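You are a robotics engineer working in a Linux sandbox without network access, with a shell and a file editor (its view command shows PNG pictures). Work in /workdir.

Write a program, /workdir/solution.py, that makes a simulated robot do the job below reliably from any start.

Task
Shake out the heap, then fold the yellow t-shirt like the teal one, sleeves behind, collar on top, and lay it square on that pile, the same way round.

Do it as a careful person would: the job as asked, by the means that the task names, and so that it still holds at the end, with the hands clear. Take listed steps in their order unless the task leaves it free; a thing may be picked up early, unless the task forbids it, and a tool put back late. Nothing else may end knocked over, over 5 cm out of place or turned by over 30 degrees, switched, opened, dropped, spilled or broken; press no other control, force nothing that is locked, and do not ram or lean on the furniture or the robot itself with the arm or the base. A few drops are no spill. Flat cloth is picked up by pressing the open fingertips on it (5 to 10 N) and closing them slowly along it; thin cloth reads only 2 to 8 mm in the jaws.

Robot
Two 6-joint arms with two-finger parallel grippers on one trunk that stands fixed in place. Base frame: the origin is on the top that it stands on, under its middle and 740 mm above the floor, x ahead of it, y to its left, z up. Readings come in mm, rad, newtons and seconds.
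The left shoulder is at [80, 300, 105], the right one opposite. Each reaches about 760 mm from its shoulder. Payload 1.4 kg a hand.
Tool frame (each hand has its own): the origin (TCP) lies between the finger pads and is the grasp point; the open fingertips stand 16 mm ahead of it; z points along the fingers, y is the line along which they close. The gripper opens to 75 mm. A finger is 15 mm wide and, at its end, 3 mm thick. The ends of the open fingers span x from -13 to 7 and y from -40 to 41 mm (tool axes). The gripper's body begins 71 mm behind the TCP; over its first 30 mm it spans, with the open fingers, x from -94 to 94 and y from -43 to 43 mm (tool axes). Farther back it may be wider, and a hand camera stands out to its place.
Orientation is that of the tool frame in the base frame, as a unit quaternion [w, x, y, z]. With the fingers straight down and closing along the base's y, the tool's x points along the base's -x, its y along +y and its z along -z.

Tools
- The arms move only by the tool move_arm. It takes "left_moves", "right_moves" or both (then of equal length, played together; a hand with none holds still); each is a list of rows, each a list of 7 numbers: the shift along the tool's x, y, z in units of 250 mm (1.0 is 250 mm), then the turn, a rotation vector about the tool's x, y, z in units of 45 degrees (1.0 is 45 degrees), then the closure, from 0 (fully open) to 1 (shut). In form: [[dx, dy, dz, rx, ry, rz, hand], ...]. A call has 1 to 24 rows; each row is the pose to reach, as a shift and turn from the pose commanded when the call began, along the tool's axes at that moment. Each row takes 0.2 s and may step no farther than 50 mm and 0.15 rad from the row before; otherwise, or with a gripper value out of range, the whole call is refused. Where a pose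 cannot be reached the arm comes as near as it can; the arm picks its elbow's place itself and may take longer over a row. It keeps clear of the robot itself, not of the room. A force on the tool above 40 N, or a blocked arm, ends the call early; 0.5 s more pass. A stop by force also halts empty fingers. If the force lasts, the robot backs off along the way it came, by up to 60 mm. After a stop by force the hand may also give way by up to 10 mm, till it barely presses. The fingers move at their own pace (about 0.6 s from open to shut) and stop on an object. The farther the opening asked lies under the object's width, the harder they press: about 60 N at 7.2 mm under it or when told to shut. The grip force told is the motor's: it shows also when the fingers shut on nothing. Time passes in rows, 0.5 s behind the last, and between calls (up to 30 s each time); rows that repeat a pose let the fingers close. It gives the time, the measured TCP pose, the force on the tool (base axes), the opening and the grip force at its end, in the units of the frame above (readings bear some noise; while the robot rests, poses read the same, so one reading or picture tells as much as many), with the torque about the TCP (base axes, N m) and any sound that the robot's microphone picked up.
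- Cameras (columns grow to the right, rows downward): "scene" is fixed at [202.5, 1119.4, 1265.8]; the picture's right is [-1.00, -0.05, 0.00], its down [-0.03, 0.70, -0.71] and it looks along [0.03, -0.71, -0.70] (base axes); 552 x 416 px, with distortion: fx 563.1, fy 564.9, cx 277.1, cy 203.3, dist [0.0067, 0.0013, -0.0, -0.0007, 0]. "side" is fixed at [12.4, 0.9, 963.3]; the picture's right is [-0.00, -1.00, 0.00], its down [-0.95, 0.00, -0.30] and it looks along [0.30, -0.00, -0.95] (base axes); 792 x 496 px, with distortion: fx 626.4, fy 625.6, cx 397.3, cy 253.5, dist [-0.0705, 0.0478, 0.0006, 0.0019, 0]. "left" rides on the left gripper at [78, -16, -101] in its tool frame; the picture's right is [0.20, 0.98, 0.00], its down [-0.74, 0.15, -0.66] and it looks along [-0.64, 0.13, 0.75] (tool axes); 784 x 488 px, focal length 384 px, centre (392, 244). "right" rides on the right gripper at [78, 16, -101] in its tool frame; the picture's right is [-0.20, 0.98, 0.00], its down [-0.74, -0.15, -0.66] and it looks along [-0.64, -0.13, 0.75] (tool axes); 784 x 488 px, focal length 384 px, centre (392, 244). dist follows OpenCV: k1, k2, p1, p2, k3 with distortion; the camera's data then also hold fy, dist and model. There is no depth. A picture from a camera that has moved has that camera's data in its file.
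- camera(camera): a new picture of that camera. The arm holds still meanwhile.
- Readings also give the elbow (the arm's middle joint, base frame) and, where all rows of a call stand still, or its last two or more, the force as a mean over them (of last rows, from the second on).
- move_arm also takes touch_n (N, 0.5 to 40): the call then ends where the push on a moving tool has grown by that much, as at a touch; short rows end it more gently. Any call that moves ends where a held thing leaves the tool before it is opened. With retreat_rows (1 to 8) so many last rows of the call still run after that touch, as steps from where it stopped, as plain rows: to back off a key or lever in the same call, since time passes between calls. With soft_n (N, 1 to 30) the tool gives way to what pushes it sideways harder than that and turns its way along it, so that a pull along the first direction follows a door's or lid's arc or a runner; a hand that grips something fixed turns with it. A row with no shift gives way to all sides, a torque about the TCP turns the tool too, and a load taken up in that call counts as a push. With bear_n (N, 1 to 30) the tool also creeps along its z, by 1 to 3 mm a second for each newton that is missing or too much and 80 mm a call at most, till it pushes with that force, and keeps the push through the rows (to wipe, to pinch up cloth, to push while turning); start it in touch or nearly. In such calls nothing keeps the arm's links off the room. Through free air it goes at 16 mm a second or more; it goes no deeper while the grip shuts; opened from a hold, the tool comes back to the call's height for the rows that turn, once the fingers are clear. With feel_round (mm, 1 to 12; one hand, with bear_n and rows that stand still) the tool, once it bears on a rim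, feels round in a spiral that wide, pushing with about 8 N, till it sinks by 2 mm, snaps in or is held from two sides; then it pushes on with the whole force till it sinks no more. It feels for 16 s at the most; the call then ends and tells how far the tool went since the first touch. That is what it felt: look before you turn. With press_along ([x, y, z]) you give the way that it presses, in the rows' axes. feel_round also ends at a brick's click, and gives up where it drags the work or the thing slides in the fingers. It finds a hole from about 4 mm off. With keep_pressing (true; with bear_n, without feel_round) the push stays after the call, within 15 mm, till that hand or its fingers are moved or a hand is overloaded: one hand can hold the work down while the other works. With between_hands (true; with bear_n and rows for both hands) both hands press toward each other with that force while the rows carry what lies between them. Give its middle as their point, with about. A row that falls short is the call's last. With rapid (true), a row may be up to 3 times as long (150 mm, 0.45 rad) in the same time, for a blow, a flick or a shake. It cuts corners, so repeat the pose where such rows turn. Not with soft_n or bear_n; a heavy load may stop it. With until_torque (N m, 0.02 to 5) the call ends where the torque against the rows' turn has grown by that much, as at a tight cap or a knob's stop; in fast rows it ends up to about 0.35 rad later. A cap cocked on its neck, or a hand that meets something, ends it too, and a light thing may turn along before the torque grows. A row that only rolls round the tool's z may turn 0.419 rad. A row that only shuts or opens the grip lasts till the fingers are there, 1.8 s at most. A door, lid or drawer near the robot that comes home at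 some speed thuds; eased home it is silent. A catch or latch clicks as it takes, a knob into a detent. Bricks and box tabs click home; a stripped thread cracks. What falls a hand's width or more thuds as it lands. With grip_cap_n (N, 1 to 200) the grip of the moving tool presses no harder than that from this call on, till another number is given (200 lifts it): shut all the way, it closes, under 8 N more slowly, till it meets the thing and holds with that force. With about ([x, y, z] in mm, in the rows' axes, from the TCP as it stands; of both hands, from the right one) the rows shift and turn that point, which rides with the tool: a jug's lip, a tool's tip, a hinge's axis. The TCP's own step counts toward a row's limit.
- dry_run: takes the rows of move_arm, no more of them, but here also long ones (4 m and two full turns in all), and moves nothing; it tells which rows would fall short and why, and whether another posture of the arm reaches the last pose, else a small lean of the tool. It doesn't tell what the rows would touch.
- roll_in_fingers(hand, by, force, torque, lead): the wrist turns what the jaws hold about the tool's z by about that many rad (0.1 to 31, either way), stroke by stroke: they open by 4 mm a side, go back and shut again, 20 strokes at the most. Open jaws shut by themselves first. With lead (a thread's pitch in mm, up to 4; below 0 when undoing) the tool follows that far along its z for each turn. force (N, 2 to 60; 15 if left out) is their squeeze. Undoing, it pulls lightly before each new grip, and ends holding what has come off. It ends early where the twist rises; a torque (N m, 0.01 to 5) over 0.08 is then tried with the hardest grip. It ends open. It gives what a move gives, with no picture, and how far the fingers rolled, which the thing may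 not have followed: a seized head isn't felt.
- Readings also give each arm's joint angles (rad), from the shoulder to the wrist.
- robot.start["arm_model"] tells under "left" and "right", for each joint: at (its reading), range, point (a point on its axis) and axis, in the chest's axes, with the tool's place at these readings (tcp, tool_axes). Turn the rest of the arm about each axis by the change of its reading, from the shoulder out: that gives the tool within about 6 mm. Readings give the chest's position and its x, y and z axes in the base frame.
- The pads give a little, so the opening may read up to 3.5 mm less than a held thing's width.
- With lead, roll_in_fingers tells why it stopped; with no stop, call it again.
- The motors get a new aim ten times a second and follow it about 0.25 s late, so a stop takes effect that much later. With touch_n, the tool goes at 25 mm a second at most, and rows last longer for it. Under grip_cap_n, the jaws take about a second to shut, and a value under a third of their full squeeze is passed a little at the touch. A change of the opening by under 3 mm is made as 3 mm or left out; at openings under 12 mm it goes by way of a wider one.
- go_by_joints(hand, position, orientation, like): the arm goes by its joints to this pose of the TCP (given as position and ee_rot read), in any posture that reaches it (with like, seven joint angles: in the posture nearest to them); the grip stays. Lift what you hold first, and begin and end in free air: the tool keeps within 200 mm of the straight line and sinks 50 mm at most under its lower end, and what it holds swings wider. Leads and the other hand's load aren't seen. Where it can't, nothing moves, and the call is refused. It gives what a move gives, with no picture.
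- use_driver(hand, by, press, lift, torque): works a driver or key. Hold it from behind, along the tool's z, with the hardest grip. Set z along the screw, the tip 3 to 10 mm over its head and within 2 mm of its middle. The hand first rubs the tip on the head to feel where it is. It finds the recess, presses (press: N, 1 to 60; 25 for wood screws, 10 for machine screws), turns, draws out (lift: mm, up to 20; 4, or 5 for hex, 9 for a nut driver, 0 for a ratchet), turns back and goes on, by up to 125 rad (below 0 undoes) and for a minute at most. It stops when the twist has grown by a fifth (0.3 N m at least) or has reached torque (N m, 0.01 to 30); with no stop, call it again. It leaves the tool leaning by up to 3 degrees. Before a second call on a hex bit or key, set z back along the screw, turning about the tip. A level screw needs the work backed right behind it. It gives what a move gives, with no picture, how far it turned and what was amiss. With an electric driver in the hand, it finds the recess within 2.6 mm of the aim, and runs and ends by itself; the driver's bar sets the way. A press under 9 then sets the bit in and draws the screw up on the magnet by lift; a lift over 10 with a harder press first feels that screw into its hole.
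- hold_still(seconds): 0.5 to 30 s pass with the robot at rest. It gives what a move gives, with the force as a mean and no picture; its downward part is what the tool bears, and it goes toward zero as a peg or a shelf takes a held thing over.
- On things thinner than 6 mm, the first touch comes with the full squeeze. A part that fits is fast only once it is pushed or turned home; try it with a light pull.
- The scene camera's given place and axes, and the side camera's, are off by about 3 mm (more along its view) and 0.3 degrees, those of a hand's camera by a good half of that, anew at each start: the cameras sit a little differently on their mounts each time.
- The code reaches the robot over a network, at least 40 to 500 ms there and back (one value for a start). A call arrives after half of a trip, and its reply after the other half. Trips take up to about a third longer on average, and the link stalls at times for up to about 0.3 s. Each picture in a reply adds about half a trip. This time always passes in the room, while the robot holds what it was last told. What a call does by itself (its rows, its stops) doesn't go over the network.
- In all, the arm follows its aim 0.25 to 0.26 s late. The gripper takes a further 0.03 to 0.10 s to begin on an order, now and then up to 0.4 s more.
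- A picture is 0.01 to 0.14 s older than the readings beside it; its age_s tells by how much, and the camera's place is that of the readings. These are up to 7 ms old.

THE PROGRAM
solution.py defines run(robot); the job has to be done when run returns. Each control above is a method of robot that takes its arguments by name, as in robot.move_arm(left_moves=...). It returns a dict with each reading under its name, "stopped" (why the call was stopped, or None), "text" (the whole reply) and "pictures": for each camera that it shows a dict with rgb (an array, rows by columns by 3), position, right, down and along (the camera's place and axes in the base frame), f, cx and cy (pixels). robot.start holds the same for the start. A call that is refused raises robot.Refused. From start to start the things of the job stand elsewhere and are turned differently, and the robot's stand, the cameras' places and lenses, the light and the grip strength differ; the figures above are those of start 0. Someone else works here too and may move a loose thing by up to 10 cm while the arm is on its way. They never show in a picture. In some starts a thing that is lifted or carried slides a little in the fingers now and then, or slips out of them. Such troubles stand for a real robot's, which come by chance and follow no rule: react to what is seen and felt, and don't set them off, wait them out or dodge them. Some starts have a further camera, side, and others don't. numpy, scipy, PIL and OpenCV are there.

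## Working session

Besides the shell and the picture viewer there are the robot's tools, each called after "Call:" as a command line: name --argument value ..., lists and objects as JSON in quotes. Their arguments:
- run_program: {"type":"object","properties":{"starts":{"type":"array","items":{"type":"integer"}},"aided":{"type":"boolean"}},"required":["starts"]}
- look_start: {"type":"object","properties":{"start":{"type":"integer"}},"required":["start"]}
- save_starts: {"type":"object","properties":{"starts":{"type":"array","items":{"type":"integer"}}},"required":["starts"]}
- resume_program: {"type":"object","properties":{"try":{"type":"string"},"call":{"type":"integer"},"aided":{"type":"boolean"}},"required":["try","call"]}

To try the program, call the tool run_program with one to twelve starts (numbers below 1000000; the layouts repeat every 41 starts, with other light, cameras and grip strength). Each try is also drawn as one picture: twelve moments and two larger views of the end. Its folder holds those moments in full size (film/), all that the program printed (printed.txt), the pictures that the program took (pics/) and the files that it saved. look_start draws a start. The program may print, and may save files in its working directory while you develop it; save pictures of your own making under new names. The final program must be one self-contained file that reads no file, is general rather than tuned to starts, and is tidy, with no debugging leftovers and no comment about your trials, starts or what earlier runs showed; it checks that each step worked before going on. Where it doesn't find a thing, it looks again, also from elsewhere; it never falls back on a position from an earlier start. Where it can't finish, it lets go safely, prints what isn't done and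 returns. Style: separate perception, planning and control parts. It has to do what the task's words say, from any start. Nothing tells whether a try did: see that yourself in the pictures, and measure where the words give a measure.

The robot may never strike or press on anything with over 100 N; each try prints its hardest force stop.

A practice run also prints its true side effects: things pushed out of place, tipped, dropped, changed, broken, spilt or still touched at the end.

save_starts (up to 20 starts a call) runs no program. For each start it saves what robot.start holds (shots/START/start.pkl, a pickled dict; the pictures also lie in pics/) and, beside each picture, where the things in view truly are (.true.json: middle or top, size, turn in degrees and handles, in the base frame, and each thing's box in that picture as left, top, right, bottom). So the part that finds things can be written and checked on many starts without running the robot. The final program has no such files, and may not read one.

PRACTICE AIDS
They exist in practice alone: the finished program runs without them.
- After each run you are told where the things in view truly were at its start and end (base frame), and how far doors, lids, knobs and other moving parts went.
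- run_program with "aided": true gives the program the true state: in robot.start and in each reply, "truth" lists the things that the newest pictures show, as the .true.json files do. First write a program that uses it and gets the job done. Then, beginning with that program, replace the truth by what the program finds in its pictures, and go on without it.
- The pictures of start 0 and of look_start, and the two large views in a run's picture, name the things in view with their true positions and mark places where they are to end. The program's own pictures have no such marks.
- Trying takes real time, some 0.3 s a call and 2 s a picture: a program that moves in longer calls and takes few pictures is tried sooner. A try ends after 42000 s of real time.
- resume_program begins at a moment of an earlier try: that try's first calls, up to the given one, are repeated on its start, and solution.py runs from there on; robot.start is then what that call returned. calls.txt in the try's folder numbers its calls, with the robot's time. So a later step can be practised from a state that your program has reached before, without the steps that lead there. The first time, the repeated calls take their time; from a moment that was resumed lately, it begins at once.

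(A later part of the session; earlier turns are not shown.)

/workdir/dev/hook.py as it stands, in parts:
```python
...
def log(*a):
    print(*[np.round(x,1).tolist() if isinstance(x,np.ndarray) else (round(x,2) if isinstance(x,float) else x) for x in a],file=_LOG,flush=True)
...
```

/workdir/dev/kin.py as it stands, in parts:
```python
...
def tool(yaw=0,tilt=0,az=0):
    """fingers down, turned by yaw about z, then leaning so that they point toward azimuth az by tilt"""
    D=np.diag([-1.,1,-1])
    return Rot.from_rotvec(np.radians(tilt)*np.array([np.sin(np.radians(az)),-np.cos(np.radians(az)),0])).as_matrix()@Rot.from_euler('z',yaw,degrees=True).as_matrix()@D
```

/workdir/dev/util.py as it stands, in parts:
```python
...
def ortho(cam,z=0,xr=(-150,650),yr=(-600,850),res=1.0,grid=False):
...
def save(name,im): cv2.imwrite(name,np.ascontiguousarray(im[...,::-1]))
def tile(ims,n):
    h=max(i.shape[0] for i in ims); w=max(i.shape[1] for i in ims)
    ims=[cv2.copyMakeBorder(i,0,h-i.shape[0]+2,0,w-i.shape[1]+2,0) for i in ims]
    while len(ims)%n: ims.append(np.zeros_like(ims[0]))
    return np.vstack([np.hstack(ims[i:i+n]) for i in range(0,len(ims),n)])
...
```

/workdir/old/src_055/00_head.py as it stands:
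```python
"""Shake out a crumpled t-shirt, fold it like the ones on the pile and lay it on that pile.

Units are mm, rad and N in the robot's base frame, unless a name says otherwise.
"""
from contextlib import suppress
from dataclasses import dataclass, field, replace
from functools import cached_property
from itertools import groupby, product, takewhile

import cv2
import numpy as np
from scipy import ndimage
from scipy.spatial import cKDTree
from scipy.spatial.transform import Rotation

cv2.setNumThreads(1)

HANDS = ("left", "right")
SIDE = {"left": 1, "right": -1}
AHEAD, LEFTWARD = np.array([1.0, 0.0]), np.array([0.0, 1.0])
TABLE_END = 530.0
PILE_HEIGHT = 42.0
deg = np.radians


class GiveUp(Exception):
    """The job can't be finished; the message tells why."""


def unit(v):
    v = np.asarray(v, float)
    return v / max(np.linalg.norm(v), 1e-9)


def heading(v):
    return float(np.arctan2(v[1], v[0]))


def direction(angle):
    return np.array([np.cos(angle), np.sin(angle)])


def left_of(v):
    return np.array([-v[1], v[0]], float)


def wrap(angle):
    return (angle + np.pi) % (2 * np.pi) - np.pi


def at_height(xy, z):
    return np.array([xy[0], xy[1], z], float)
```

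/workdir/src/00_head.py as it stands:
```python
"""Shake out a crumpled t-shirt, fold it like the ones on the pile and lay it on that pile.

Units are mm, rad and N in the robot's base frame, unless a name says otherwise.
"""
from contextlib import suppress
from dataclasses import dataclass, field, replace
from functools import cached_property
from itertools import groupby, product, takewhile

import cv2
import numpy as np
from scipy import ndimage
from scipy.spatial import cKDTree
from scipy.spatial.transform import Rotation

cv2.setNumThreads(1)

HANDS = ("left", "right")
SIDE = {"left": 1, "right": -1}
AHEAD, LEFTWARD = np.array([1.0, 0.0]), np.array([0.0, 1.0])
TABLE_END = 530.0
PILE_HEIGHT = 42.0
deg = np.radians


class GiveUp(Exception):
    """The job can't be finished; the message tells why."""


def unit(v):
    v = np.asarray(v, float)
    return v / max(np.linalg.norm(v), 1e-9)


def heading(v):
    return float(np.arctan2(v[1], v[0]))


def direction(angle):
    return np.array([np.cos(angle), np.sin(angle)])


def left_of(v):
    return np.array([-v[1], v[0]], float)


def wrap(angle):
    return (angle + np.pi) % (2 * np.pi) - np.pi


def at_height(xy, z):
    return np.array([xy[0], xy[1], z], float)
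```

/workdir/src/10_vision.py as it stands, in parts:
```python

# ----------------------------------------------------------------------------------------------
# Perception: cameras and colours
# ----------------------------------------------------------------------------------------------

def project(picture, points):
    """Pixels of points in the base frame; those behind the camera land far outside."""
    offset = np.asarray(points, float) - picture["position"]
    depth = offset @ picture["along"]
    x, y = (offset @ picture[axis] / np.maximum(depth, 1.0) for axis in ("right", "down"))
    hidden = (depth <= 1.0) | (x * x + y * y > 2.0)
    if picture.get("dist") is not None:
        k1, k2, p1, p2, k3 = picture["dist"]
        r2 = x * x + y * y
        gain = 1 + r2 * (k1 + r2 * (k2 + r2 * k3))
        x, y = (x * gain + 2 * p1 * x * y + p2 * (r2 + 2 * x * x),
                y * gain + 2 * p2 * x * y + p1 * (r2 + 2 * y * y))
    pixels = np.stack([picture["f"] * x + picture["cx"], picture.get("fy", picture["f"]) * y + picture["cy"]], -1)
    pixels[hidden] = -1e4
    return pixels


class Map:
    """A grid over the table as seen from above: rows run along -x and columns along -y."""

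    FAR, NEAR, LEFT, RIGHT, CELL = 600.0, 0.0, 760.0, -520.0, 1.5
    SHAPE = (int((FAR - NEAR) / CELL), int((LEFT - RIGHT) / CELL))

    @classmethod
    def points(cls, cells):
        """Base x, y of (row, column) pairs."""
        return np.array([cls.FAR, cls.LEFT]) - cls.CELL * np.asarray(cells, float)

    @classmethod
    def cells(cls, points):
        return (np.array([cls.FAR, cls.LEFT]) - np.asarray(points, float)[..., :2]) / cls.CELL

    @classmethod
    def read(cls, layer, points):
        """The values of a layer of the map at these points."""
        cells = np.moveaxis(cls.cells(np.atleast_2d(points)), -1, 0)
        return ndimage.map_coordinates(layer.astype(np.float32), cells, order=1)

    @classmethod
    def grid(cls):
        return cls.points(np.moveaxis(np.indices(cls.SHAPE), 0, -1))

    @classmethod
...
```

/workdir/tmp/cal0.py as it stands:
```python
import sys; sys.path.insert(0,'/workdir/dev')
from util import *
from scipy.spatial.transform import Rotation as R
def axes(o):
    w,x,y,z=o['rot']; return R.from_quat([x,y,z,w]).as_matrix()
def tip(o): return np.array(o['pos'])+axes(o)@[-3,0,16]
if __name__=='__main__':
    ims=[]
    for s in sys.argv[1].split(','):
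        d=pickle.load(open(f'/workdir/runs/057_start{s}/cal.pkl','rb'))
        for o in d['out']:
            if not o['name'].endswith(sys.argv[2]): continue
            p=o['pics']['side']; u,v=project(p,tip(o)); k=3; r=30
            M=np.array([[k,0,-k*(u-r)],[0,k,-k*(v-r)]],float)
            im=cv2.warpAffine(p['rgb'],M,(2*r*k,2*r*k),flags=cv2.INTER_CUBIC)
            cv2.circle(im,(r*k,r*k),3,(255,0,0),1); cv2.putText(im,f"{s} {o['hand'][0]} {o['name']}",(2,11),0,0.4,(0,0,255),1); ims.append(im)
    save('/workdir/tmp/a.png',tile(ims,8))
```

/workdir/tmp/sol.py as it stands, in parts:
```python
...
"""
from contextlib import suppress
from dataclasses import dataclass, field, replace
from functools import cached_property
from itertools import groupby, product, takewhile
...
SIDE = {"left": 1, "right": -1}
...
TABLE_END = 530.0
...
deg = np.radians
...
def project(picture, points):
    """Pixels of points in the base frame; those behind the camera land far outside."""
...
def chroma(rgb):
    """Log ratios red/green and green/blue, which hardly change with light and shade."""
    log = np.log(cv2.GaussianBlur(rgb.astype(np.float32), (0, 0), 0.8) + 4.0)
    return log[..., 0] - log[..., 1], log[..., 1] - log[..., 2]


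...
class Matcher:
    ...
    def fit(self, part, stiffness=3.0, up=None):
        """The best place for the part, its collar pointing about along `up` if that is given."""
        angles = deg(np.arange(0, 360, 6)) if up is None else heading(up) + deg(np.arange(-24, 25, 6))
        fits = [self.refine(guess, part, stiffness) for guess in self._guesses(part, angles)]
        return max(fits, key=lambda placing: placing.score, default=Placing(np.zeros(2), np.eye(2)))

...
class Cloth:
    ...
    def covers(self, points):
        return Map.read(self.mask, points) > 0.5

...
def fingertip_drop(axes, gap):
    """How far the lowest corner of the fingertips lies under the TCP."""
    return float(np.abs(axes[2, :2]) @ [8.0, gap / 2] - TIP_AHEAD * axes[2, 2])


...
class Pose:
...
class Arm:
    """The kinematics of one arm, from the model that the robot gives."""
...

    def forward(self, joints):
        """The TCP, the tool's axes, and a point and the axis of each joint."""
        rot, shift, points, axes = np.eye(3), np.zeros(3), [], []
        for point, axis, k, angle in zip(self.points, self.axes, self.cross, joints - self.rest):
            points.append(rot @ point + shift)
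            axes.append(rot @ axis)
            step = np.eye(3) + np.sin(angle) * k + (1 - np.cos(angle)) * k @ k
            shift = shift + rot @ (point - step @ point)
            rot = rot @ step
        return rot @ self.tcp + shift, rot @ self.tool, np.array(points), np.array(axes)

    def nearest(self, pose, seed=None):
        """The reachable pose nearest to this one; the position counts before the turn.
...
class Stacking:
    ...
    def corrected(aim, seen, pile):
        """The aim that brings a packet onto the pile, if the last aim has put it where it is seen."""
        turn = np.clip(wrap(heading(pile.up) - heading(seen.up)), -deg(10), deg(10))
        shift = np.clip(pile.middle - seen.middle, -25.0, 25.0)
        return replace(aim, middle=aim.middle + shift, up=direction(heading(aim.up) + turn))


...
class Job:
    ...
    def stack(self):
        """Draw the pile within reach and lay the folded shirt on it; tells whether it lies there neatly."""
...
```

View /workdir/tmp/a.png

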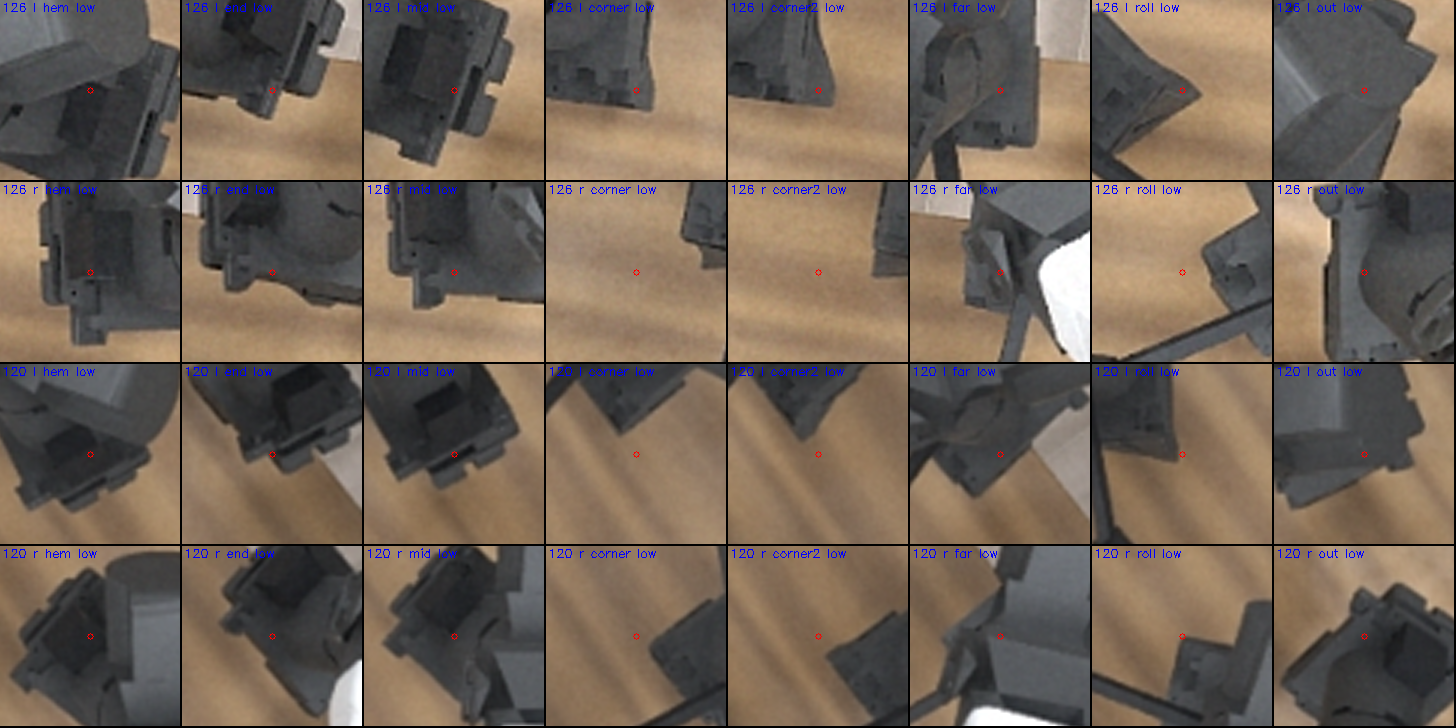

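```bash
cd /workdir && cat > tmp/cal1.py <<'E'
import sys; sys.path.insert(0,'/workdir/dev'); sys.path.insert(0,'/workdir/tmp')
from cal0 import *
d=pickle.load(open(f'/workdir/runs/057_start{sys.argv[1]}/cal.pkl','rb'))
ims=[ortho(d['ref'],xr=(0,560),yr=(-420,420),res=2.2)]
for o in d['out']:
    if o['name'] in ('hem high','mid high','corner high','roll high','far high'):
        ims.append(ortho(o['pics'][o['hand']],xr=(0,560),yr=(-420,420),res=2.2).copy()); cv2.putText(ims[-1],o['hand']+' '+o['name'],(2,11),0,0.4,(0,0,255),1)
save('/workdir/tmp/a.png',tile(ims,4))
E
python3 tmp/cal1.py 126
```

```text
(no output)
```

View /workdir/tmp/a.png

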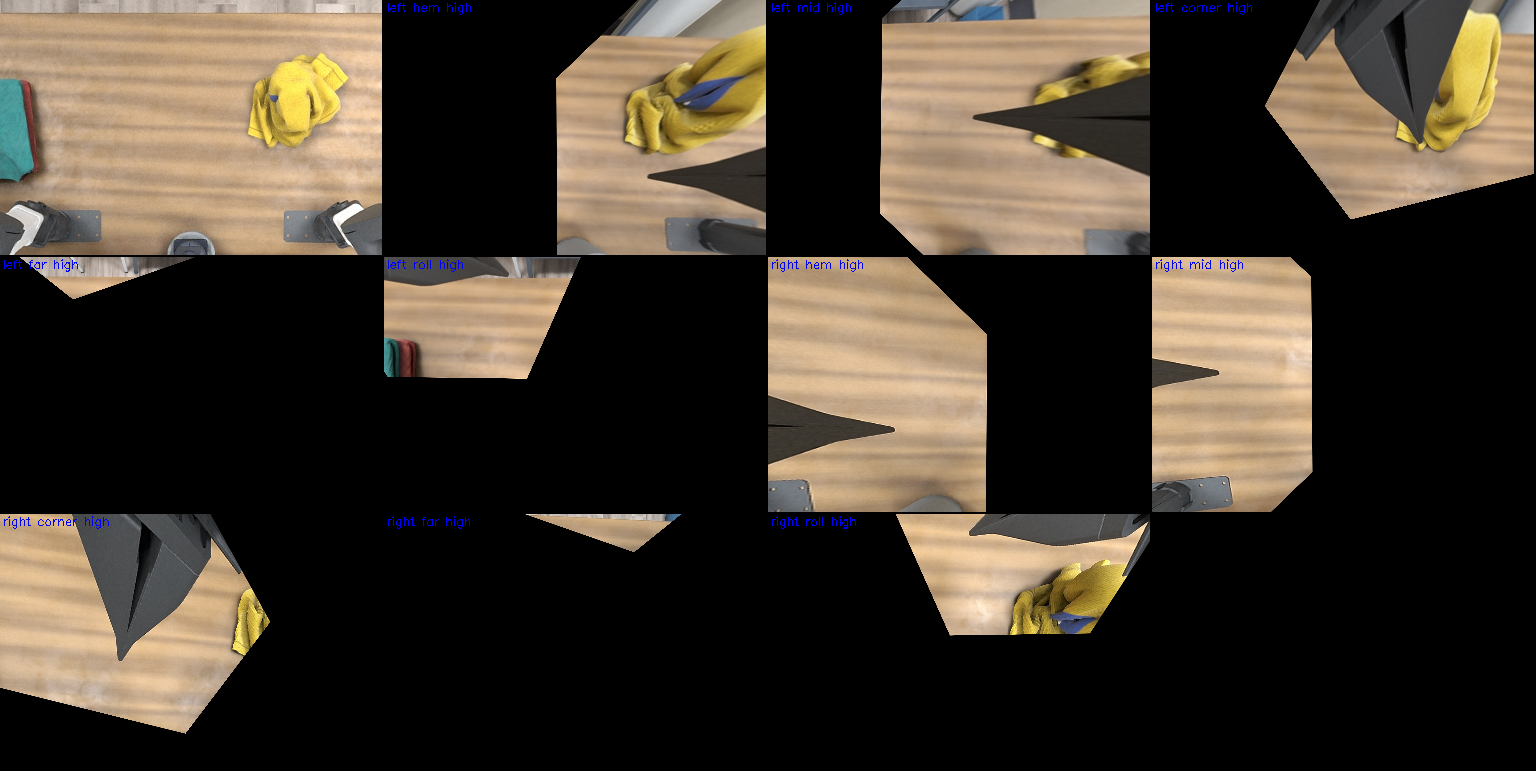

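```bash
cd /workdir && cat > tmp/reg.py <<'E'
import sys; sys.path.insert(0,'/workdir/dev'); sys.path.insert(0,'/workdir/tmp')
from cal0 import *
from scipy import ndimage, optimize
import sol
RES=2.0
xs=np.arange(524,-40,-RES); ys=np.arange(500,-370,-RES); G=np.dstack(np.meshgrid(xs,ys,indexing='ij')+(np.zeros((len(xs),len(ys))),)) if False else np.dstack([*np.meshgrid(xs,ys,indexing='ij'),np.zeros((len(xs),len(ys)))])
def prep(p):
    rgb=p['rgb']; r,y=sol.chroma(rgb); L=np.log(rgb.astype(np.float32).sum(-1)+10)
    wood=(r>0.1)&(y-0.6*r<0.36)&(y>0.05)&(r<0.5)&(L>np.median(L[(r>0.1)])-0.6)
    wood=ndimage.binary_erosion(ndimage.binary_opening(wood,iterations=2),iterations=3)
    return L,wood.astype(np.float32)
def moved(p,d,c):
    Q=R.from_rotvec(d[3:]).as_matrix()
    return dict(p,position=c+Q@(np.array(p['position'])-c)+d[:3],**{k:Q@np.array(p[k]) for k in('right','down','along')})
def warp(p,L,W,g):
    uv=sol.project(p,g).astype(np.float32)
    far=np.linalg.norm(g-p['position'],axis=-1)<3.2*p['position'][2]
    return cv2.remap(L,uv[...,0],uv[...,1],cv2.INTER_LINEAR),(cv2.remap(W,uv[...,0],uv[...,1],cv2.INTER_LINEAR)>0.9)&far
def band(L,m,s1,s2):
    m=m.astype(np.float32); f=lambda s: cv2.GaussianBlur(L*m,(0,0),s)/(cv2.GaussianBlur(m,(0,0),s)+1e-4)
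    return f(s1)-f(s2)
def register(ref,o,init=None):
    p={k:(np.array(v) if isinstance(v,list) else v) for k,v in o['pics'][o['hand']].items()}; c=tip(o); L,W=prep(p); L=cv2.GaussianBlur(L,(0,0),1.2)
    def score(d,k,s1,s2):
        A,m=warp(moved(p,d,c),L,W,G[::k,::k]); m&=ref[1][::k,::k]
        if m.sum()<3000/k/k: return 0.
        a=band(A,m,s1/k,s2/k)[m]; b=band(ref[0][::k,::k],m,s1/k,s2/k)[m]
        return float(a@b/np.sqrt((a@a)*(b@b)))
    def gn(d,k,s1,s2,n):
        g=G[::k,::k]
        for _ in range(n):
            P=moved(p,d,c); A,m=warp(P,L,W,g); m&=ref[1][::k,::k]
            if m.sum()<3000/k/k: return d
            a=band(A,m,s1/k,s2/k); b=band(ref[0][::k,::k],m,s1/k,s2/k); m=ndimage.binary_erosion(m)
            a*=b[m].std()/a[m].std()
            gx,gy=[-x[m]/(RES*k) for x in np.gradient((a+b)/2)]
            X=g[m]; ray=X-P['position']; J=[]
            for e in range(6):
                v=np.eye(3)[e]*np.ones_like(X) if e<3 else np.cross(np.eye(3)[e-3],X-c-d[:3])
                s=v-ray*(v[:,2]/ray[:,2])[:,None]; J.append(-(gx*s[:,0]+gy*s[:,1]))
            J=np.array(J).T; r=(b-a)[m]; w=1/(1+(r/(2*r.std()))**2)
            lam=r.std()**2*60*np.array([1/15**2]*3+[1/0.07**2]*3)/k
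            st=np.linalg.solve((J.T*w)@J+np.diag(lam),(J.T*w)@r-lam*d); d=d+st
        return d
    rng=np.random.default_rng(0); C=[]
    for i in range(14 if init is None else 1):
        d=np.r_[rng.normal(0,6,3),rng.normal(0,0.04,3)]*(i>0) if init is None else init
        d=gn(d,3,3,12,8); C.append((score(d,2,1.5,8),d))
    d=max(C,key=lambda x:x[0])[1]; d=gn(d,2,1.6,7,6); d=gn(d,1,0.9,4,8)
    return d,score(d,1,0.9,4)
def reference(d):
    p={k:(np.array(v) if isinstance(v,list) else v) for k,v in d['ref'].items()}; return warp(p,*prep(p),G)
if __name__=='__main__':
  for s in sys.argv[1].split(','):
    d=pickle.load(open(f'/workdir/runs/057_start{s}/cal.pkl','rb')); ref=reference(d); out=[]; last=None
    for o in d['out']:
        e,sc=register(ref,o,None if o['name'].endswith('high') or last[1]<0.5 else last[0]); last=e,sc
        out.append(dict({k:v for k,v in o.items() if k!='pics'},err=e,score=sc))
    pickle.dump(dict(out=out,model=d['model'],chest=d['chest']),open(f'/workdir/tmp/reg{s}.pkl','wb'))
E
export OMP_NUM_THREADS=1 OPENBLAS_NUM_THREADS=1; time (python3 tmp/reg.py 126,113,115,116 & python3 tmp/reg.py 120,121,124,125; wait); python3 - <<'E'
import pickle,numpy as np
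for s in (126,):
    for o in pickle.load(open(f'/workdir/tmp/reg{s}.pkl','rb'))['out']:
        if o['name'].split()[0] not in('far','end'): print(o['hand'][0],o['name'].ljust(14),f"{o['score']:.2f}",np.round(o['err'][:3]).astype(int),np.round(np.degrees(o['err'][3:]),1))
E
```

```text
l hem high       0.93 [ 3 -9  3] [-0.1 -3.3  0.8]
l hem low        0.90 [ 3 -7  3] [-0.2 -3.2  0.8]
l hem touch      0.79 [ 4 -7  3] [ 0.1 -3.1  0.7]
l mid high       0.93 [6 0 2] [ 2.  -2.6  0.3]
l mid low        0.90 [6 0 2] [ 2.  -2.6  0.4]
l mid touch      0.77 [6 0 2] [ 1.7 -2.5  0.1]
l corner high    0.91 [-1 -9 -2] [-0.4 -3.2  0.9]
l corner low     0.82 [ 0 -8 -2] [-0.5 -3.3  0.6]
l corner touch   0.73 [ 2 -8 -2] [-0.2 -3.   1. ]
l corner2 high   0.90 [ 0 -8  0] [-0.2 -3.1  0.5]
l corner2 low    0.84 [ 1 -6  0] [-0.1 -3.1  0.5]
l corner2 touch  0.75 [ 2 -6  1] [ 0.4 -2.9  1. ]
l roll high      0.91 [ 1 -5  3] [ 1.4 -3.1  1. ]
l roll low       0.85 [ 1 -2  5] [ 0.2 -2.8  0.5]
l roll touch     0.70 [ 3 -2  5] [ 0.2 -2.5  0.6]
l out high       0.90 [ 3 -8  5] [-0.1 -3.4  1.1]
l out low        0.80 [  3 -15   7] [ 0.6 -3.2  2. ]
l out touch      0.72 [  4 -10   6] [-0.3 -3.3  0.4]
r hem high       0.53 [ 21  13 -16] [-1.6  6.   1.7]
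r hem low        0.91 [ 10 -27 -16] [-5.1  3.7 -0.8]
r hem touch      0.83 [ 11 -23 -13] [-4.6  3.3 -0.7]
r mid high       0.87 [  9 -25 -15] [-4.9  4.3 -0.9]
r mid low        0.90 [ 10 -27 -15] [-4.8  4.3 -0.7]
r mid touch      0.84 [ 11 -26 -13] [-5.   4.3 -1.1]
r corner high    0.71 [ 19  10 -22] [-6.   2.8 -1.1]
r corner low     0.78 [ 18 -28 -20] [-5.7  2.9 -0.7]
r corner touch   0.76 [ 20 -27 -18] [-5.6  3.  -1.2]
r corner2 high   0.32 [  4 -11 -30] [ 0.5 -2.5  1.9]
r corner2 low    0.76 [ 14   0 -18] [-4.9  3.8 -0.8]
r corner2 touch  0.79 [ 16 -25 -13] [-4.1  3.8 -1. ]
r roll high      0.90 [ 10 -19 -22] [-4.   5.1 -0.9]
r roll low       0.79 [ 10 -22 -22] [-3.3  4.8 -0.4]
r roll touch     0.80 [ 12 -23 -18] [-3.   4.8 -0.6]
r out high       0.55 [-4 14 10] [ 0.5 -0.2 -0.1]
r out low        0.77 [  6   0 -13] [ 5.1  5.1 -1. ]
r out touch      0.00 [  5  -7 -13] [ 4.4  3.5 -2.9]
real	0m52.904s
user	1m40.741s
sys	0m1.663s
```

```bash
cd /workdir && cat > tmp/fitj.py <<'E'
import sys; sys.path.insert(0,'/workdir/dev'); sys.path.insert(0,'/workdir/tmp')
from cal0 import *
from scipy import optimize
import sol
np.set_printoptions(suppress=True,linewidth=200)
def jac(arm,o):
    q=np.array(o['q'])[arm.JOINTS]; tcp,tool,P,A=arm.forward(q); t=tcp+tool@[-3,0,16]
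    return np.r_[np.cross(A,t-P).T,A.T],tcp,tool
if __name__=='__main__':
  for s in (126,113,115,116,120,121,124,125):
    d=pickle.load(open(f'/workdir/tmp/reg{s}.pkl','rb'))
    for h in sol.HANDS:
        arm=sol.Arm(d['model'][h],np.array(d['chest'])); O=[o for o in d['out'] if o['hand']==h and o['score']>0.7 and not o['name'].endswith('touch')]
        if len(O)<3: print(s,h,len(O)); continue
        J=np.array([jac(arm,o)[0] for o in O]); E=np.array([o['err'] for o in O]); w=np.array([1/2,1/3,1/2]+[1/0.008]*3)
        f=lambda x: np.r_[((J@x[:6]+np.r_[x[6:9],0,0,0]-E)*w).ravel(),x[:6]/0.05,x[6:9]/4]
        x=optimize.least_squares(f,np.zeros(9),loss='soft_l1').x; r=E-J@x[:6]-np.r_[x[6:9],0,0,0]
        print(s,h[0],len(O),'err',np.round(np.median(E[:,:3],0)),np.round(np.degrees(np.median(E[:,3:],0)),1),'dq',np.round(np.degrees(x[:6]),1),np.round(x[6:]),'res',np.round(np.median(abs(r[:,:3]),0),1),np.round(np.degrees(np.median(abs(r[:,3:]),0)),1), 'fk',np.round(np.median([np.linalg.norm(jac(arm,o)[1]-o['pos']) for o in O]),1))
E
python3 tmp/fitj.py
```

```text
126 l 15 err [ 3. -6.  3.] [-0.1 -3.1  0.5] dq [ 0.8 -0.1  0.5 -2.5  2.8  0.4] [-5. -3.  2.] res [1.2 0.8 0.9] [0.3 0.2 0.2] fk 0.5
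126 r 12 err [ 10. -19. -19.] [-4.4  4.3 -0.8] dq [ 0.1  1.  -1.3  6.5  0.1  1.1] [24. -7. -8.] res [1.5 3.5 1.7] [0.3 0.2 0.1] fk 0.4
113 l 14 err [-0.  7. -7.] [0.5 2.4 3.3] dq [ 0.3 -0.7  1.5  0.9  0.3  3.9] [ 9.  3. -0.] res [0.9 0.4 0.9] [0.3 0.1 0.2] fk 0.4
113 r 15 err [-6.  3.  7.] [ 2.8  0.7 -1.5] dq [-0.6  0.4 -1.4 -1.2 -1.8  1.8] [-11.  -6.  -1.] res [0.8 1.6 0.9] [0.2 0.3 0.1] fk 0.4
115 l 15 err [ 2.  5. -6.] [0.9 1.6 0.4] dq [-0.2 -0.3  0.2  2.2 -0.3  0.4] [ 9.  1. -3.] res [0.9 1.  0.6] [0.3 0.1 0.3] fk 0.4
115 r 14 err [ 2. -1. -3.] [-1.7 -2.5  2.4] dq [ 0.1  0.2 -0.5  0.9  1.8 -3.6] [-2.  4. -2.] res [1.3 0.8 0.6] [0.2 0.1 0.1] fk 0.4
116 l 15 err [  5.   9. -10.] [ 3.4 -0.6  0.1] dq [ 1.  -0.3  1.6  1.1  2.7 -0.2] [13.  1.  2.] res [2.9 2.3 2.1] [0.3 0.3 0.2] fk 0.5
116 r 15 err [  2. -14. -11.] [-3.2  3.4 -3.3] dq [ 0.3  0.9 -0.6  3.5  0.4  3.9] [11. -6. -4.] res [0.9 1.6 1.7] [0.3 0.2 0.3] fk 0.4
120 l 15 err [ 3.  7. -8.] [0.4 3.2 2.1] dq [-0.3 -0.1  0.4  3.1 -0.5  2.3] [13.  1. -2.] res [0.7 0.8 1. ] [0.3 0.1 0.2] fk 0.6
120 r 15 err [  4. -13.  -8.] [-2.5  2.   0.2] dq [-0.7  0.4 -0.4  3.5 -0.3 -0.9] [ 8. -1. -2.] res [0.8 0.8 1.3] [0.4 0.1 0.2] fk 0.5
121 l 15 err [ 5. -0.  1.] [ 0.7 -2.   0.3] dq [ 0.3 -0.3 -0.1 -0.2  1.9 -0. ] [ 1. -2. -1.] res [1.  0.7 0.7] [0.4 0.3 0.2] fk 0.4
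121 r 15 err [ 7. -1. -5.] [-2.5 -3.2  2.7] dq [ 0.9  0.3 -1.1  1.6  2.9 -3.6] [ 5.  2. -5.] res [1.4 1.2 1.5] [0.4 0.2 0.1] fk 0.4
124 l 15 err [ 4.  8. -1.] [1.5 2.5 4.6] dq [ 0.2 -0.6  0.9  1.3  1.3  5. ] [10.  2.  3.] res [0.7 0.8 1.2] [0.3 0.1 0.4] fk 0.4
124 r 15 err [ 2. -1. -1.] [-0.3  0.1 -3.1] dq [ 0.4  0.1 -1.   0.7  1.6  3.3] [ 0. -2. -4.] res [1.2 1.1 0.4] [0.2 0.3 0.1] fk 0.4
125 l 15 err [-2. -4.  7.] [-1.7 -1.3  1.6] dq [-0.3 -0.2 -0.4 -1.7 -0.3  1.6] [-8.  2.  1.] res [0.5 1.5 0.7] [0.3 0.2 0.2] fk 0.3
125 r 11 err [-2. 15.  8.] [ 2.7 -4.4 -0.1] dq [ 0.2 -0.2 -0.1 -5.2  1.1 -0.2] [-20.   1.  -1.] res [2.  3.4 0.8] [0.2 0.3 0.5] fk 0.4
```

```bash
cd /workdir && cat > tmp/fitj2.py <<'E'
from fitj import *
X=[];DR={}
for s in (126,113,115,116,120,121,124,125):
    d=pickle.load(open(f'/workdir/tmp/reg{s}.pkl','rb'))
    for h in sol.HANDS:
        arm=sol.Arm(d['model'][h],np.array(d['chest'])); O=[o for o in d['out'] if o['hand']==h and o['score']>0.7 and not o['name'].endswith('touch')]
        J=np.array([jac(arm,o)[0] for o in O]); E=np.array([o['err'] for o in O]); w=np.array([1/2,1/3,1/2]+[1/0.006]*3)
        f=lambda x: np.r_[((J@x[:6]+np.r_[x[6:9],0,0,0]-E)*w).ravel(),x[:6]/0.06,x[6:9]/30]
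        x=optimize.least_squares(f,np.zeros(9),loss='soft_l1').x; r=E-J@x[:6]-np.r_[x[6:9],0,0,0]
        Jh=jac(arm,dict(q=d['model'][h]['at']))[0]; X.append(np.r_[np.degrees(x[:6]),x[6:],Jh[:3]@x[:6]+x[6:]])
        print(s,h[0],'dq',np.round(np.degrees(x[:6]),1),'t',np.round(x[6:]),'home',np.round(X[-1][9:]),'res',np.round(np.median(abs(r[:,:3]),0),1))
        for o in d['out']:
            if o['hand']==h: DR.setdefault((h[0],o['name']),[]).append(np.array(o['pos'])-o['cmd'])
print(np.round(np.mean(X,0),1),np.round(np.std(X,0),1))
for k,v in DR.items():
    if not k[1].endswith('touch'): print(k,np.round(np.mean(v,0)),np.round(np.std(v,0),1),end=' | ' if k[1].endswith('high') else '\n')
E
cd tmp; python3 fitj2.py
```

```text
126 l dq [ 0.7 -0.1  0.8 -2.8  2.8  0.3] t [-6. -3.  4.] home [ 3.  1. -1.] res [1.1 0.6 1. ]
126 r dq [ 0.4  0.9 -2.4  7.6  0.2  1.3] t [ 25.  -8. -13.] home [ 1. -6. -5.] res [2.1 4.2 1.5]
113 l dq [ 0.4 -0.8  1.5  1.   0.3  4.1] t [10.  4. -1.] home [-1. -1. -1.] res [0.8 0.4 1. ]
113 r dq [-0.6  0.5 -1.6 -1.1 -1.8  1.9] t [-12.  -6.  -2.] home [ 0. -3.  1.] res [0.8 1.5 0.9]
115 l dq [-0.1 -0.3  0.   2.5 -0.3  0.4] t [ 9.  1. -4.] home [-2.  1. -1.] res [0.7 1.3 0.6]
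115 r dq [ 0.1  0.2 -0.6  1.   1.8 -3.6] t [-2.  4. -2.] home [-4. -4. -0.] res [1.3 0.7 0.6]
116 l dq [ 1.  -0.4  1.9  0.8  2.7 -0.1] t [14.  1.  3.] home [ 2.  4. -2.] res [2.6 2.2 2. ]
116 r dq [ 0.5  0.9 -1.   3.9  0.5  4.1] t [12. -7. -6.] home [-1. -3. -4.] res [0.9 1.6 1.6]
120 l dq [-0.3 -0.2  0.3  3.2 -0.5  2.3] t [14.  2. -2.] home [-2.  0. -0.] res [0.7 0.8 1.1]
120 r dq [-0.7  0.3 -0.7  3.8 -0.3 -0.9] t [ 8. -1. -4.] home [-6. -4. -0.] res [0.9 1.1 1.1]
121 l dq [ 0.3 -0.4 -0.2 -0.1  1.9 -0. ] t [ 1. -2. -2.] home [2. 2. 1.] res [1.1 0.9 0.7]
121 r dq [ 0.9  0.3 -1.4  2.   2.9 -3.7] t [ 5.  3. -7.] home [ 2. -4. -2.] res [1.5 1.4 1.3]
124 l dq [ 0.3 -0.6  1.1  1.1  1.3  5.1] t [10.  2.  4.] home [1. 1. 4.] res [0.7 0.8 1.2]
124 r dq [ 0.5  0.1 -1.4  1.1  1.6  3.3] t [ 0. -2. -6.] home [ 2. -2. -0.] res [1.3 1.2 0.5]
125 l dq [-0.3 -0.1 -0.3 -1.8 -0.3  1.6] t [-8.  2.  2.] home [1. 2. 2.] res [0.4 1.2 0.7]
125 r dq [ 0.1 -0.2 -0.3 -5.1  1.1 -0.2] t [-20.   1.  -2.] home [ 4. -2. -4.] res [2.1 3.7 0.8]
[ 0.2  0.  -0.3  1.1  0.9  1.   3.8 -0.7 -2.4  0.1 -1.2 -0.8] [ 0.5  0.5  1.1  2.9  1.3  2.4 11.   3.8  4.2  2.5  2.8  2.1]
('l', 'hem high') [2. 1. 1.] [0.8 0.6 0.8] | ('l', 'hem low') [ 1. -0.  4.] [0.9 0.6 0.9]
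('l', 'end high') [-1.  1.  2.] [1.  0.6 0.8] | ('l', 'end low') [2. 0. 6.] [0.7 0.3 1.7]
('l', 'mid high') [ 3. -1.  1.] [1.4 1.1 0.8] | ('l', 'mid low') [ 2. -1.  4.] [0.8 0.8 0.8]
('l', 'corner high') [1. 1. 2.] [0.8 0.3 2.5] | ('l', 'corner low') [ 0. -1.  7.] [0.9 0.9 0.7]
('l', 'corner2 high') [ 2. -4.  0.] [0.4 0.6 0.8] | ('l', 'corner2 low') [ 1. -2.  4.] [0.4 0.4 0.8]
('l', 'far high') [-4. -1.  1.] [1.  0.9 1. ] | ('l', 'far low') [-0. -3.  7.] [0.4 0.4 0.7]
('l', 'roll high') [ 0. -0. -2.] [0.6 0.3 0.4] | ('l', 'roll low') [ 1. -1.  5.] [0.8 0.4 0.8]
('l', 'out high') [ 2. -3.  2.] [0.5 0.4 0.3] | ('l', 'out low') [ 0. -2.  3.] [0.7 0.5 0.8]
('r', 'hem high') [ 2. -1.  1.] [0.6 0.4 0.5] | ('r', 'hem low') [2. 0. 4.] [0.9 0.8 0.6]
('r', 'end high') [-0. -0.  5.] [1.2 1.2 3.2] | ('r', 'end low') [-1. -1.  4.] [1.  1.7 1.3]
('r', 'mid high') [ 1.  1. -3.] [1.2 0.8 1.4] | ('r', 'mid low') [0. 1. 7.] [0.8 0.7 0.8]
('r', 'corner high') [ 1.  0. -3.] [0.3 0.5 0.5] | ('r', 'corner low') [0. 2. 7.] [0.7 1.1 0.6]
('r', 'corner2 high') [2. 4. 0.] [0.9 1.  0.6] | ('r', 'corner2 low') [1. 2. 4.] [0.6 0.7 0.8]
('r', 'far high') [-2.  2.  4.] [0.7 0.9 1.1] | ('r', 'far low') [-1.  3.  1.] [0.7 0.9 4.1]
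('r', 'roll high') [ 2. -1. -4.] [0.6 0.5 0.6] | ('r', 'roll low') [ 2. -0.  7.] [1.  1.1 0.5]
('r', 'out high') [ 2. -2.  2.] [0.6 0.7 0.7] | ('r', 'out low') [ 0. -1.  4.] [0.6 0.6 0.8]
```

```bash
cd /workdir && python3 - <<'E'
p='src/10_vision.py'; s=open(p).read()
s=s.replace('''    @classmethod
    def grid(cls):
        return cls.points(np.moveaxis(np.indices(cls.SHAPE), 0, -1))

    @classmethod
    def draw(cls, picture, height):
        """The picture laid on the level plane at this height, and which cells it covers."""
        pixels = project(picture, np.dstack([cls.grid(), np.full(cls.SHAPE, height)])).astype(np.float32)
''','''    @classmethod
    @cache
    def grid(cls, height=0.0, step=1):
        """The points of every step-th cell, at this height."""
        points = cls.points(np.moveaxis(np.indices(cls.SHAPE), 0, -1)[::step, ::step])
        return np.dstack([points, np.full(points.shape[:2], height)])

    @classmethod
    def draw(cls, picture, height, step=1):
        """The picture laid on the level plane at this height, and which cells it covers."""
        pixels = project(picture, cls.grid(height, step)).astype(np.float32)
''')
open(p,'w').write(s)
p='src/00_head.py'; s=open(p).read()
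s=s.replace('from contextlib import suppress\n','from contextlib import suppress\nfrom copy import copy\n').replace('import cached_property','import cache, cached_property')
open(p,'w').write(s)
p='src/20_arms.py'; s=open(p).read()
s=s.replace('''    def forward(self, joints):
''','''    def corrected(self, offsets, shift):
        """The arm whose joints stand so much beyond their readings; its tool's place at rest moves by `shift`."""
        arm = copy(self)
        arm.rest = self.rest - offsets
        shift = shift + self.tcp - arm.forward(self.rest)[0]
        arm.points, arm.tcp = self.points + shift, self.tcp + shift
        return arm

    def motion_to(self, other, joints):
        """The turn and the shift that take this arm's tool to where another has it at the same readings."""
        (tcp, tool), (other_tcp, other_tool) = self.forward(joints)[:2], other.forward(joints)[:2]
        turn = other_tool @ tool.T
        return turn, other_tcp - turn @ tcp

    def pose_for(self, other, pose):
        """The pose that another arm has where this one comes nearest to the given pose."""
        joints, pose, _ = self.nearest(pose)
        turn, shift = self.motion_to(other, joints)
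        return Pose(turn @ pose.position + shift, turn @ pose.axes, pose.grip)

    def forward(self, joints):
''')
open(p,'w').write(s)
open('src/17_calibration.py','w').write('''

# ----------------------------------------------------------------------------------------------
# Perception: where the hands truly are
# ----------------------------------------------------------------------------------------------

def camera_moved(picture, turn, shift):
    axes = {name: turn @ picture[name] for name in ("right", "down", "along")}
    return dict(picture, position=turn @ picture["position"] + shift, **axes)


class Calibration:
    """Finds how far an arm is off its readings, by laying its camera's pictures of the table on an overview.

    The unknowns are six joint offsets and a small shift. `views` holds pairs of joint readings and a picture.
    """

    SPREAD = np.r_[deg([0.7, 0.7, 1.3, 3.0, 2.0, 3.0]), 4.0, 4.0, 4.0]
    COARSE, FINE = 4, 2

    def __init__(self, model, overview, views):
        self.model = model
        self.views = [(joints, self._toned(picture, 2.5)) for joints, picture in views]
        self.grains = {step: self._grain(self._toned(overview, 0.4 * step), step) for step in (self.COARSE, self.FINE)}

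    def true_arm(self):
        """The arm that suits the pictures best, or None if none makes them agree."""
        guesses = np.random.default_rng(0).normal(0.0, self.SPREAD, (16, 9))
        errors = max((self._refined(guess, self.COARSE) for guess in guesses), key=lambda fit: fit[1])[0]
        errors, likeness = self._refined(errors, self.FINE)
        return self.model.corrected(errors[:6], errors[6:]) if likeness > 0.55 else None

    @staticmethod
    def _toned(picture, blur):
        """The picture with brightness and chroma in place of its colours."""
        brightness = np.log(picture["rgb"].astype(np.float32).sum(-1) + 10.0)
        return dict(picture, rgb=cv2.GaussianBlur(np.dstack([brightness, *chroma(picture["rgb"])]), (0, 0), blur))

    @staticmethod
    def _grain(picture, step):
        """The table's pattern on the map, free of light and shade, and the cells that show the bare table."""
        points, (tones, bare) = Map.grid(0.0, step), Map.draw(picture, 0.0, step)
        bare &= (points[..., 0] < TABLE_END - 10.0) & (np.abs(points[..., 1]) < 370.0)
        bare &= np.linalg.norm(points - picture["position"], axis=-1) < 3.0 * picture["position"][2]
        if bare.any():
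            bare &= np.all(np.abs(tones - np.median(tones[bare], axis=0)) < (0.45, 0.12, 0.18), axis=-1)
        weights = ndimage.binary_erosion(bare, iterations=8 // step).astype(np.float32)
        fine, broad = (cv2.GaussianBlur(tones[..., 0] * weights, (0, 0), width)
                       / (cv2.GaussianBlur(weights, (0, 0), width) + 1e-4) for width in (0.7, 3.0))
        return fine - broad, ndimage.binary_erosion(weights)

    def _refined(self, errors, step):
        """Better values for the unknowns, and how alike the patterns then are."""
        for _ in range(8):
            arm = self.model.corrected(errors[:6], errors[6:])
            terms, misses, likeness = zip(*(self._compared(arm, *view, step) for view in self.views))
            terms, misses = np.vstack([*terms, np.diag(1 / self.SPREAD)]), np.hstack([*misses, -errors / self.SPREAD])
            errors = errors + np.linalg.solve(terms.T @ terms, terms.T @ misses)
        return errors, np.mean(likeness)

    def _compared(self, arm, joints, picture, step):
        """How one view's pattern changes with each unknown, how it misses the overview's, and how alike they are."""
        picture = camera_moved(picture, *self.model.motion_to(arm, joints))
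        (ours, bare), (theirs, known) = self._grain(picture, step), self.grains[step]
        bare &= known
        if bare.sum() < 4000 / step ** 2:
            return np.zeros((0, 9)), [], 0.0
        ours, theirs = (grain / (grain[bare].std() + 1e-6) for grain in (ours, theirs))
        slopes = np.stack([*np.gradient(ours + theirs), 0 * ours], -1)[bare] / (2 * Map.CELL * step)
        points, misses = Map.grid(0.0, step)[bare], (theirs - ours)[bare]
        rays = points - picture["position"]
        slopes[:, 2] = -np.sum(slopes * rays, axis=1) / rays[:, 2]
        pivots, axes = arm.forward(joints)[2:]
        at_rest = np.cross(self.model.axes, self.model.tcp - self.model.points)
        by_joints = np.cross(points, slopes) @ axes.T - slopes @ (np.cross(axes, pivots) + at_rest).T
        weights = 0.3 / np.sqrt(1 + misses ** 2)
        return np.c_[by_joints, slopes] * weights[:, None], misses * weights, np.mean((ours * theirs)[bare])
''')
E
cat src/*.py > tmp/sol.py; cat > tmp/calt.py <<'E'
from fitj import *
import time
names=sys.argv[2].split(',')
_ref=sol.Calibration._refined; LOG=[]
def rf(s,e,st):
    o=_ref(s,e,st); LOG.append(o); return o
sol.Calibration._refined=rf
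A=lambda p:{k:(np.array(v) if isinstance(v,list) else v) for k,v in p.items()}
for s in sys.argv[1].split(','):
    d=pickle.load(open(f'/workdir/runs/057_start{s}/cal.pkl','rb')); reg=pickle.load(open(f'/workdir/tmp/reg{s}.pkl','rb'))['out']
    for h in sol.HANDS:
        arm=sol.Arm(d['model'][h],np.array(d['chest'])); t0=time.time(); LOG.clear()
        V=[(np.array(o['q'])[arm.JOINTS],o['pics'][h]) for o in d['out'] if o['hand']==h and o['name'].endswith('high') and o['name'].split()[0] in names]
        T=sol.Calibration(arm,d[sys.argv[3] if len(sys.argv)>3 else 'ref'],V).true_arm()
        if T is None: print(s,h,'none',LOG[-1][1]); continue
        res=[]
        for o in reg:
            if o['hand']==h and o['score']>0.75 and o['name'].endswith('low'):
                Q,t=arm.motion_to(T,np.array(o['q'])[arm.JOINTS]); res.append(Q@tip(o)+t-tip(o)-o['err'][:3])
        sc=np.array([l[1] for l in LOG[:-1]])
        print(s,h[0],f'{time.time()-t0:.1f}s like {LOG[-1][1]:.2f} hits {(sc>sc.max()-0.03).sum()}',np.round(np.degrees(LOG[-1][0][:6]),1),np.round(LOG[-1][0][6:]),'res',np.round(np.median(res,0),1),np.round(np.median(np.abs(res),0),1))
E
cd tmp; export OMP_NUM_THREADS=1 OPENBLAS_NUM_THREADS=1; python3 calt.py 126,113,115,116 hem,mid,corner,roll > o1.txt & python3 calt.py 120,121,124,125 hem,mid,corner,roll > o2.txt; wait; cat o1.txt o2.txt
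```

```text
126 l 2.3s like 0.91 hits 6 [ 0.7  0.6  5.5 -8.   2.4  0.5] [ 6.  2. -1.] res [-4.   6.6  2.6] [4.  6.6 3. ]
126 r 2.3s like 0.89 hits 4 [-0.5  0.4 -1.7  7.6 -0.7  0.4] [ 0. -7. -4.] res [ 0.7 -0.   0.9] [1.4 4.1 1.8]
113 l 2.3s like 0.89 hits 9 [-0.   0.1  4.8 -3.  -0.1  3.8] [ 1.  2. -2.] res [-3.   3.8  1.6] [3.  3.8 1.8]
113 r 2.2s like 0.90 hits 7 [-0.6 -0.1 -4.1  1.9 -1.4  2. ] [-3.  0.  4.] res [2.6 6.  2.3] [2.6 6.  2.4]
115 l 2.2s like 0.92 hits 9 [-0.1 -0.   0.9  1.5 -0.5  0.4] [ 2.  3. -1.] res [ 0.5  2.3 -0.3] [0.5 2.3 0.4]
115 r 2.2s like 0.93 hits 6 [ 0.4  0.8  3.4 -3.4  2.1 -3.2] [-1. -4. -1.] res [-3.8 -5.2  0.7] [3.8 5.2 0.8]
116 l 2.2s like 0.88 hits 4 [  0.1   2.7  10.6 -10.4   2.5  -0.7] [ 4.  9. -8.] res [-11.4  13.1   5. ] [11.4 13.1  6.9]
116 r 2.1s like 0.90 hits 8 [ 0.2  1.4  2.8 -0.1  0.1  3.9] [ 2. -4. -5.] res [-2.8 -4.5  0.3] [2.8 5.5 2.7]
120 l 2.3s like 0.92 hits 9 [-0.5  0.4  1.3  2.  -1.1  2.2] [ 1.  3. -0.] res [-0.6  3.3  0.2] [0.9 3.3 1.1]
120 r 2.3s like 0.90 hits 8 [-0.5  0.6  4.2 -1.2 -0.4 -0.8] [-1. -5. -0.] res [-4.2 -6.5  1.1] [4.8 6.8 1.7]
121 l 2.3s like 0.92 hits 6 [ 0.3 -0.4 -1.5  1.4  1.6  0.1] [4. 3. 2.] res [3.6 0.5 1. ] [3.6 0.5 1. ]
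121 r 2.2s like 0.92 hits 5 [ 0.9  0.4 -1.4  2.1  2.9 -3.7] [ 2. -3. -0.] res [-0.7 -0.1  2.1] [1.7 2.3 2.1]
124 l 2.2s like 0.91 hits 9 [-0.3  0.3  5.  -3.4  1.1  4.7] [2. 5. 2.] res [-4.3  6.8  1.8] [4.3 6.8 1.8]
124 r 2.1s like 0.92 hits 9 [ 0.4  0.3 -3.6  3.2  1.5  3.2] [ 1. -2.  1.] res [2.  3.2 0.7] [2.5 3.6 0.9]
125 l 2.5s like 0.92 hits 7 [-0.4 -0.2  0.8 -2.8 -0.4  1.4] [2. 3. 3.] res [0.3 3.  1. ] [0.7 3.5 1. ]
125 r 2.5s like 0.93 hits 6 [ 0.2  0.3 -5.8  0.1  0.9 -0.5] [ 2. -4. -3.] res [4.9 3.9 0.7] [4.9 5.6 0.7]
```

```bash
cd /workdir/tmp && cat > calt2.py <<'E'
from fitj import *
import re
W=sys.argv[1]; sets=sys.argv[2].split(';')
src=open('sol.py').read().replace('weights = 0.3 /',f'weights = {W} /').replace('(16, 9)','(8, 9)'); G={}; exec(src,G)
D={s:(pickle.load(open(f'/workdir/runs/057_start{s}/cal.pkl','rb')),pickle.load(open(f'reg{s}.pkl','rb'))['out']) for s in (126,113,116,120,124,125)}
for names in sets:
  out=[];Z=[];X=[]
  for s,(d,reg) in D.items():
    for h in sol.HANDS:
        arm=G['Arm'](d['model'][h],np.array(d['chest']))
        V=[(np.array(o['q'])[arm.JOINTS],o['pics'][h]) for o in d['out'] if o['hand']==h and re.fullmatch(names,o['name'])]
        T=G['Calibration'](arm,d['ref'],V).true_arm()
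        if T is None: print(s,h,'none'); continue
        X.append(np.degrees(arm.rest-T.rest))
        for o in reg:
            if o['hand']!=h: continue
            Q,t=arm.motion_to(T,np.array(o['q'])[arm.JOINTS])
            if o['score']>0.75 and o['name'].endswith('low'): out.append((Q@tip(o)+t-tip(o)-o['err'][:3])*[1,sol.SIDE[h],1])
            if o['name'].endswith('touch'): Z.append((Q@np.array(o['pos'])+t)[2]-sol.fingertip_drop(Q@axes(o),0))
  Z=np.array(Z).reshape(-1,8)
  print(W,names,'bias',np.round(np.median(out,0),1),'mad',np.round(np.median(np.abs(out),0),1),'p90',np.round(np.percentile(np.abs(out),90,0),1),'touch z',np.round(Z.mean(0),1),'sd',np.round(Z.std(0),1),'dq sd',np.round(np.std(X,0),1))
E
export OMP_NUM_THREADS=1 OPENBLAS_NUM_THREADS=1; S="(hem|mid|corner|roll) high;(hem|mid|corner|roll|out) (high|low)"; (python3 calt2.py 0.1 "$S"; python3 calt2.py 0.01 "$S") > o1.txt & (python3 calt2.py 0.03 "$S";python3 calt2.py 0.3 "$S") > o2.txt; wait; cat o1.txt o2.txt
```

```text
0.1 (hem|mid|corner|roll) high bias [-0.6  1.3  0.9] mad [1.4 2.3 1.3] p90 [3.7 6.4 3.3] touch z [-0.2 -2.2 -1.4  1.8  1.  -2.2 -0.3 11.3] sd [2.2 3.4 2.  2.3 2.6 3.1 2.8 7.8] dq sd [0.3 0.4 1.5 2.6 1.2 1.8]
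0.1 (hem|mid|corner|roll|out) (high|low) bias [0.1 0.8 0.4] mad [1.2 1.7 1.5] p90 [3.5 6.5 4.1] touch z [-0.5 -2.5 -1.8  1.4  0.6 -2.6 -0.9 11.1] sd [2.  4.1 2.2 2.5 2.4 3.8 3.2 7.6] dq sd [0.4 0.6 0.5 2.8 1.2 1.9]
126 right none
113 left none
116 left none
116 right none
120 left none
120 right none
124 left none
125 right none
0.01 (hem|mid|corner|roll) high bias [ 0.2 -2.3 -0.1] mad [1.2 2.6 1. ] p90 [2.7 7.8 3.9] touch z [-0.8 -0.3 -1.2  1.6  0.4 -1.  -0.5 15.7] sd [1.7 0.2 1.2 3.4 2.9 0.6 1.  5. ] dq sd [0.1 0.  0.1 0.7 0.7 0.6]
126 right none
116 left none
116 right none
124 left none
125 right none
0.01 (hem|mid|corner|roll|out) (high|low) bias [-0.4 -2.6  0.6] mad [1.3 2.9 1.2] p90 [3.  6.  3.7] touch z [-0.2 -1.  -1.2  2.4  1.1 -0.8 -0.  12.4] sd [1.3 1.4 1.  2.6 2.  1.  1.1 6.7] dq sd [0.1 0.1 0.4 1.8 0.8 1. ]
0.03 (hem|mid|corner|roll) high bias [-0.1 -1.4  0.5] mad [1.5 2.4 1.3] p90 [3.6 8.9 4.1] touch z [-0.8 -1.5 -1.7  1.7  0.3 -1.8 -0.7 10.4] sd [1.8 2.3 1.5 1.8 1.9 2.4 2.4 7.9] dq sd [0.2 0.1 0.5 2.6 1.1 1.6]
0.03 (hem|mid|corner|roll|out) (high|low) bias [ 0.1 -1.4  0.4] mad [1.3 2.2 1.2] p90 [3.4 8.8 4.1] touch z [-0.8 -1.6 -1.7  1.7  0.4 -1.9 -0.7 10.5] sd [2.  2.8 1.8 2.1 2.2 2.8 2.8 8. ] dq sd [0.2 0.2 0.5 2.7 1.1 1.8]
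0.3 (hem|mid|corner|roll) high bias [-1.9  3.8  1.3] mad [3.  5.8 1.8] p90 [ 7.8 12.5  5.4] touch z [ 1.1 -2.5 -0.4  2.8  2.5 -1.8  1.1 12.6] sd [3.6 3.7 3.2 3.9 5.  3.4 4.7 8. ] dq sd [0.4 0.7 4.6 4.7 1.2 1.9]
0.3 (hem|mid|corner|roll|out) (high|low) bias [0.1 1.4 0.4] mad [1.  2.3 1.6] p90 [3.9 7.5 4.4] touch z [-0.4 -3.  -1.9  1.1  0.5 -3.1 -1.2 11.4] sd [2.  4.7 2.3 2.8 2.5 4.3 3.4 7.5] dq sd [0.5 0.7 0.6 2.8 1.2 2. ]
```

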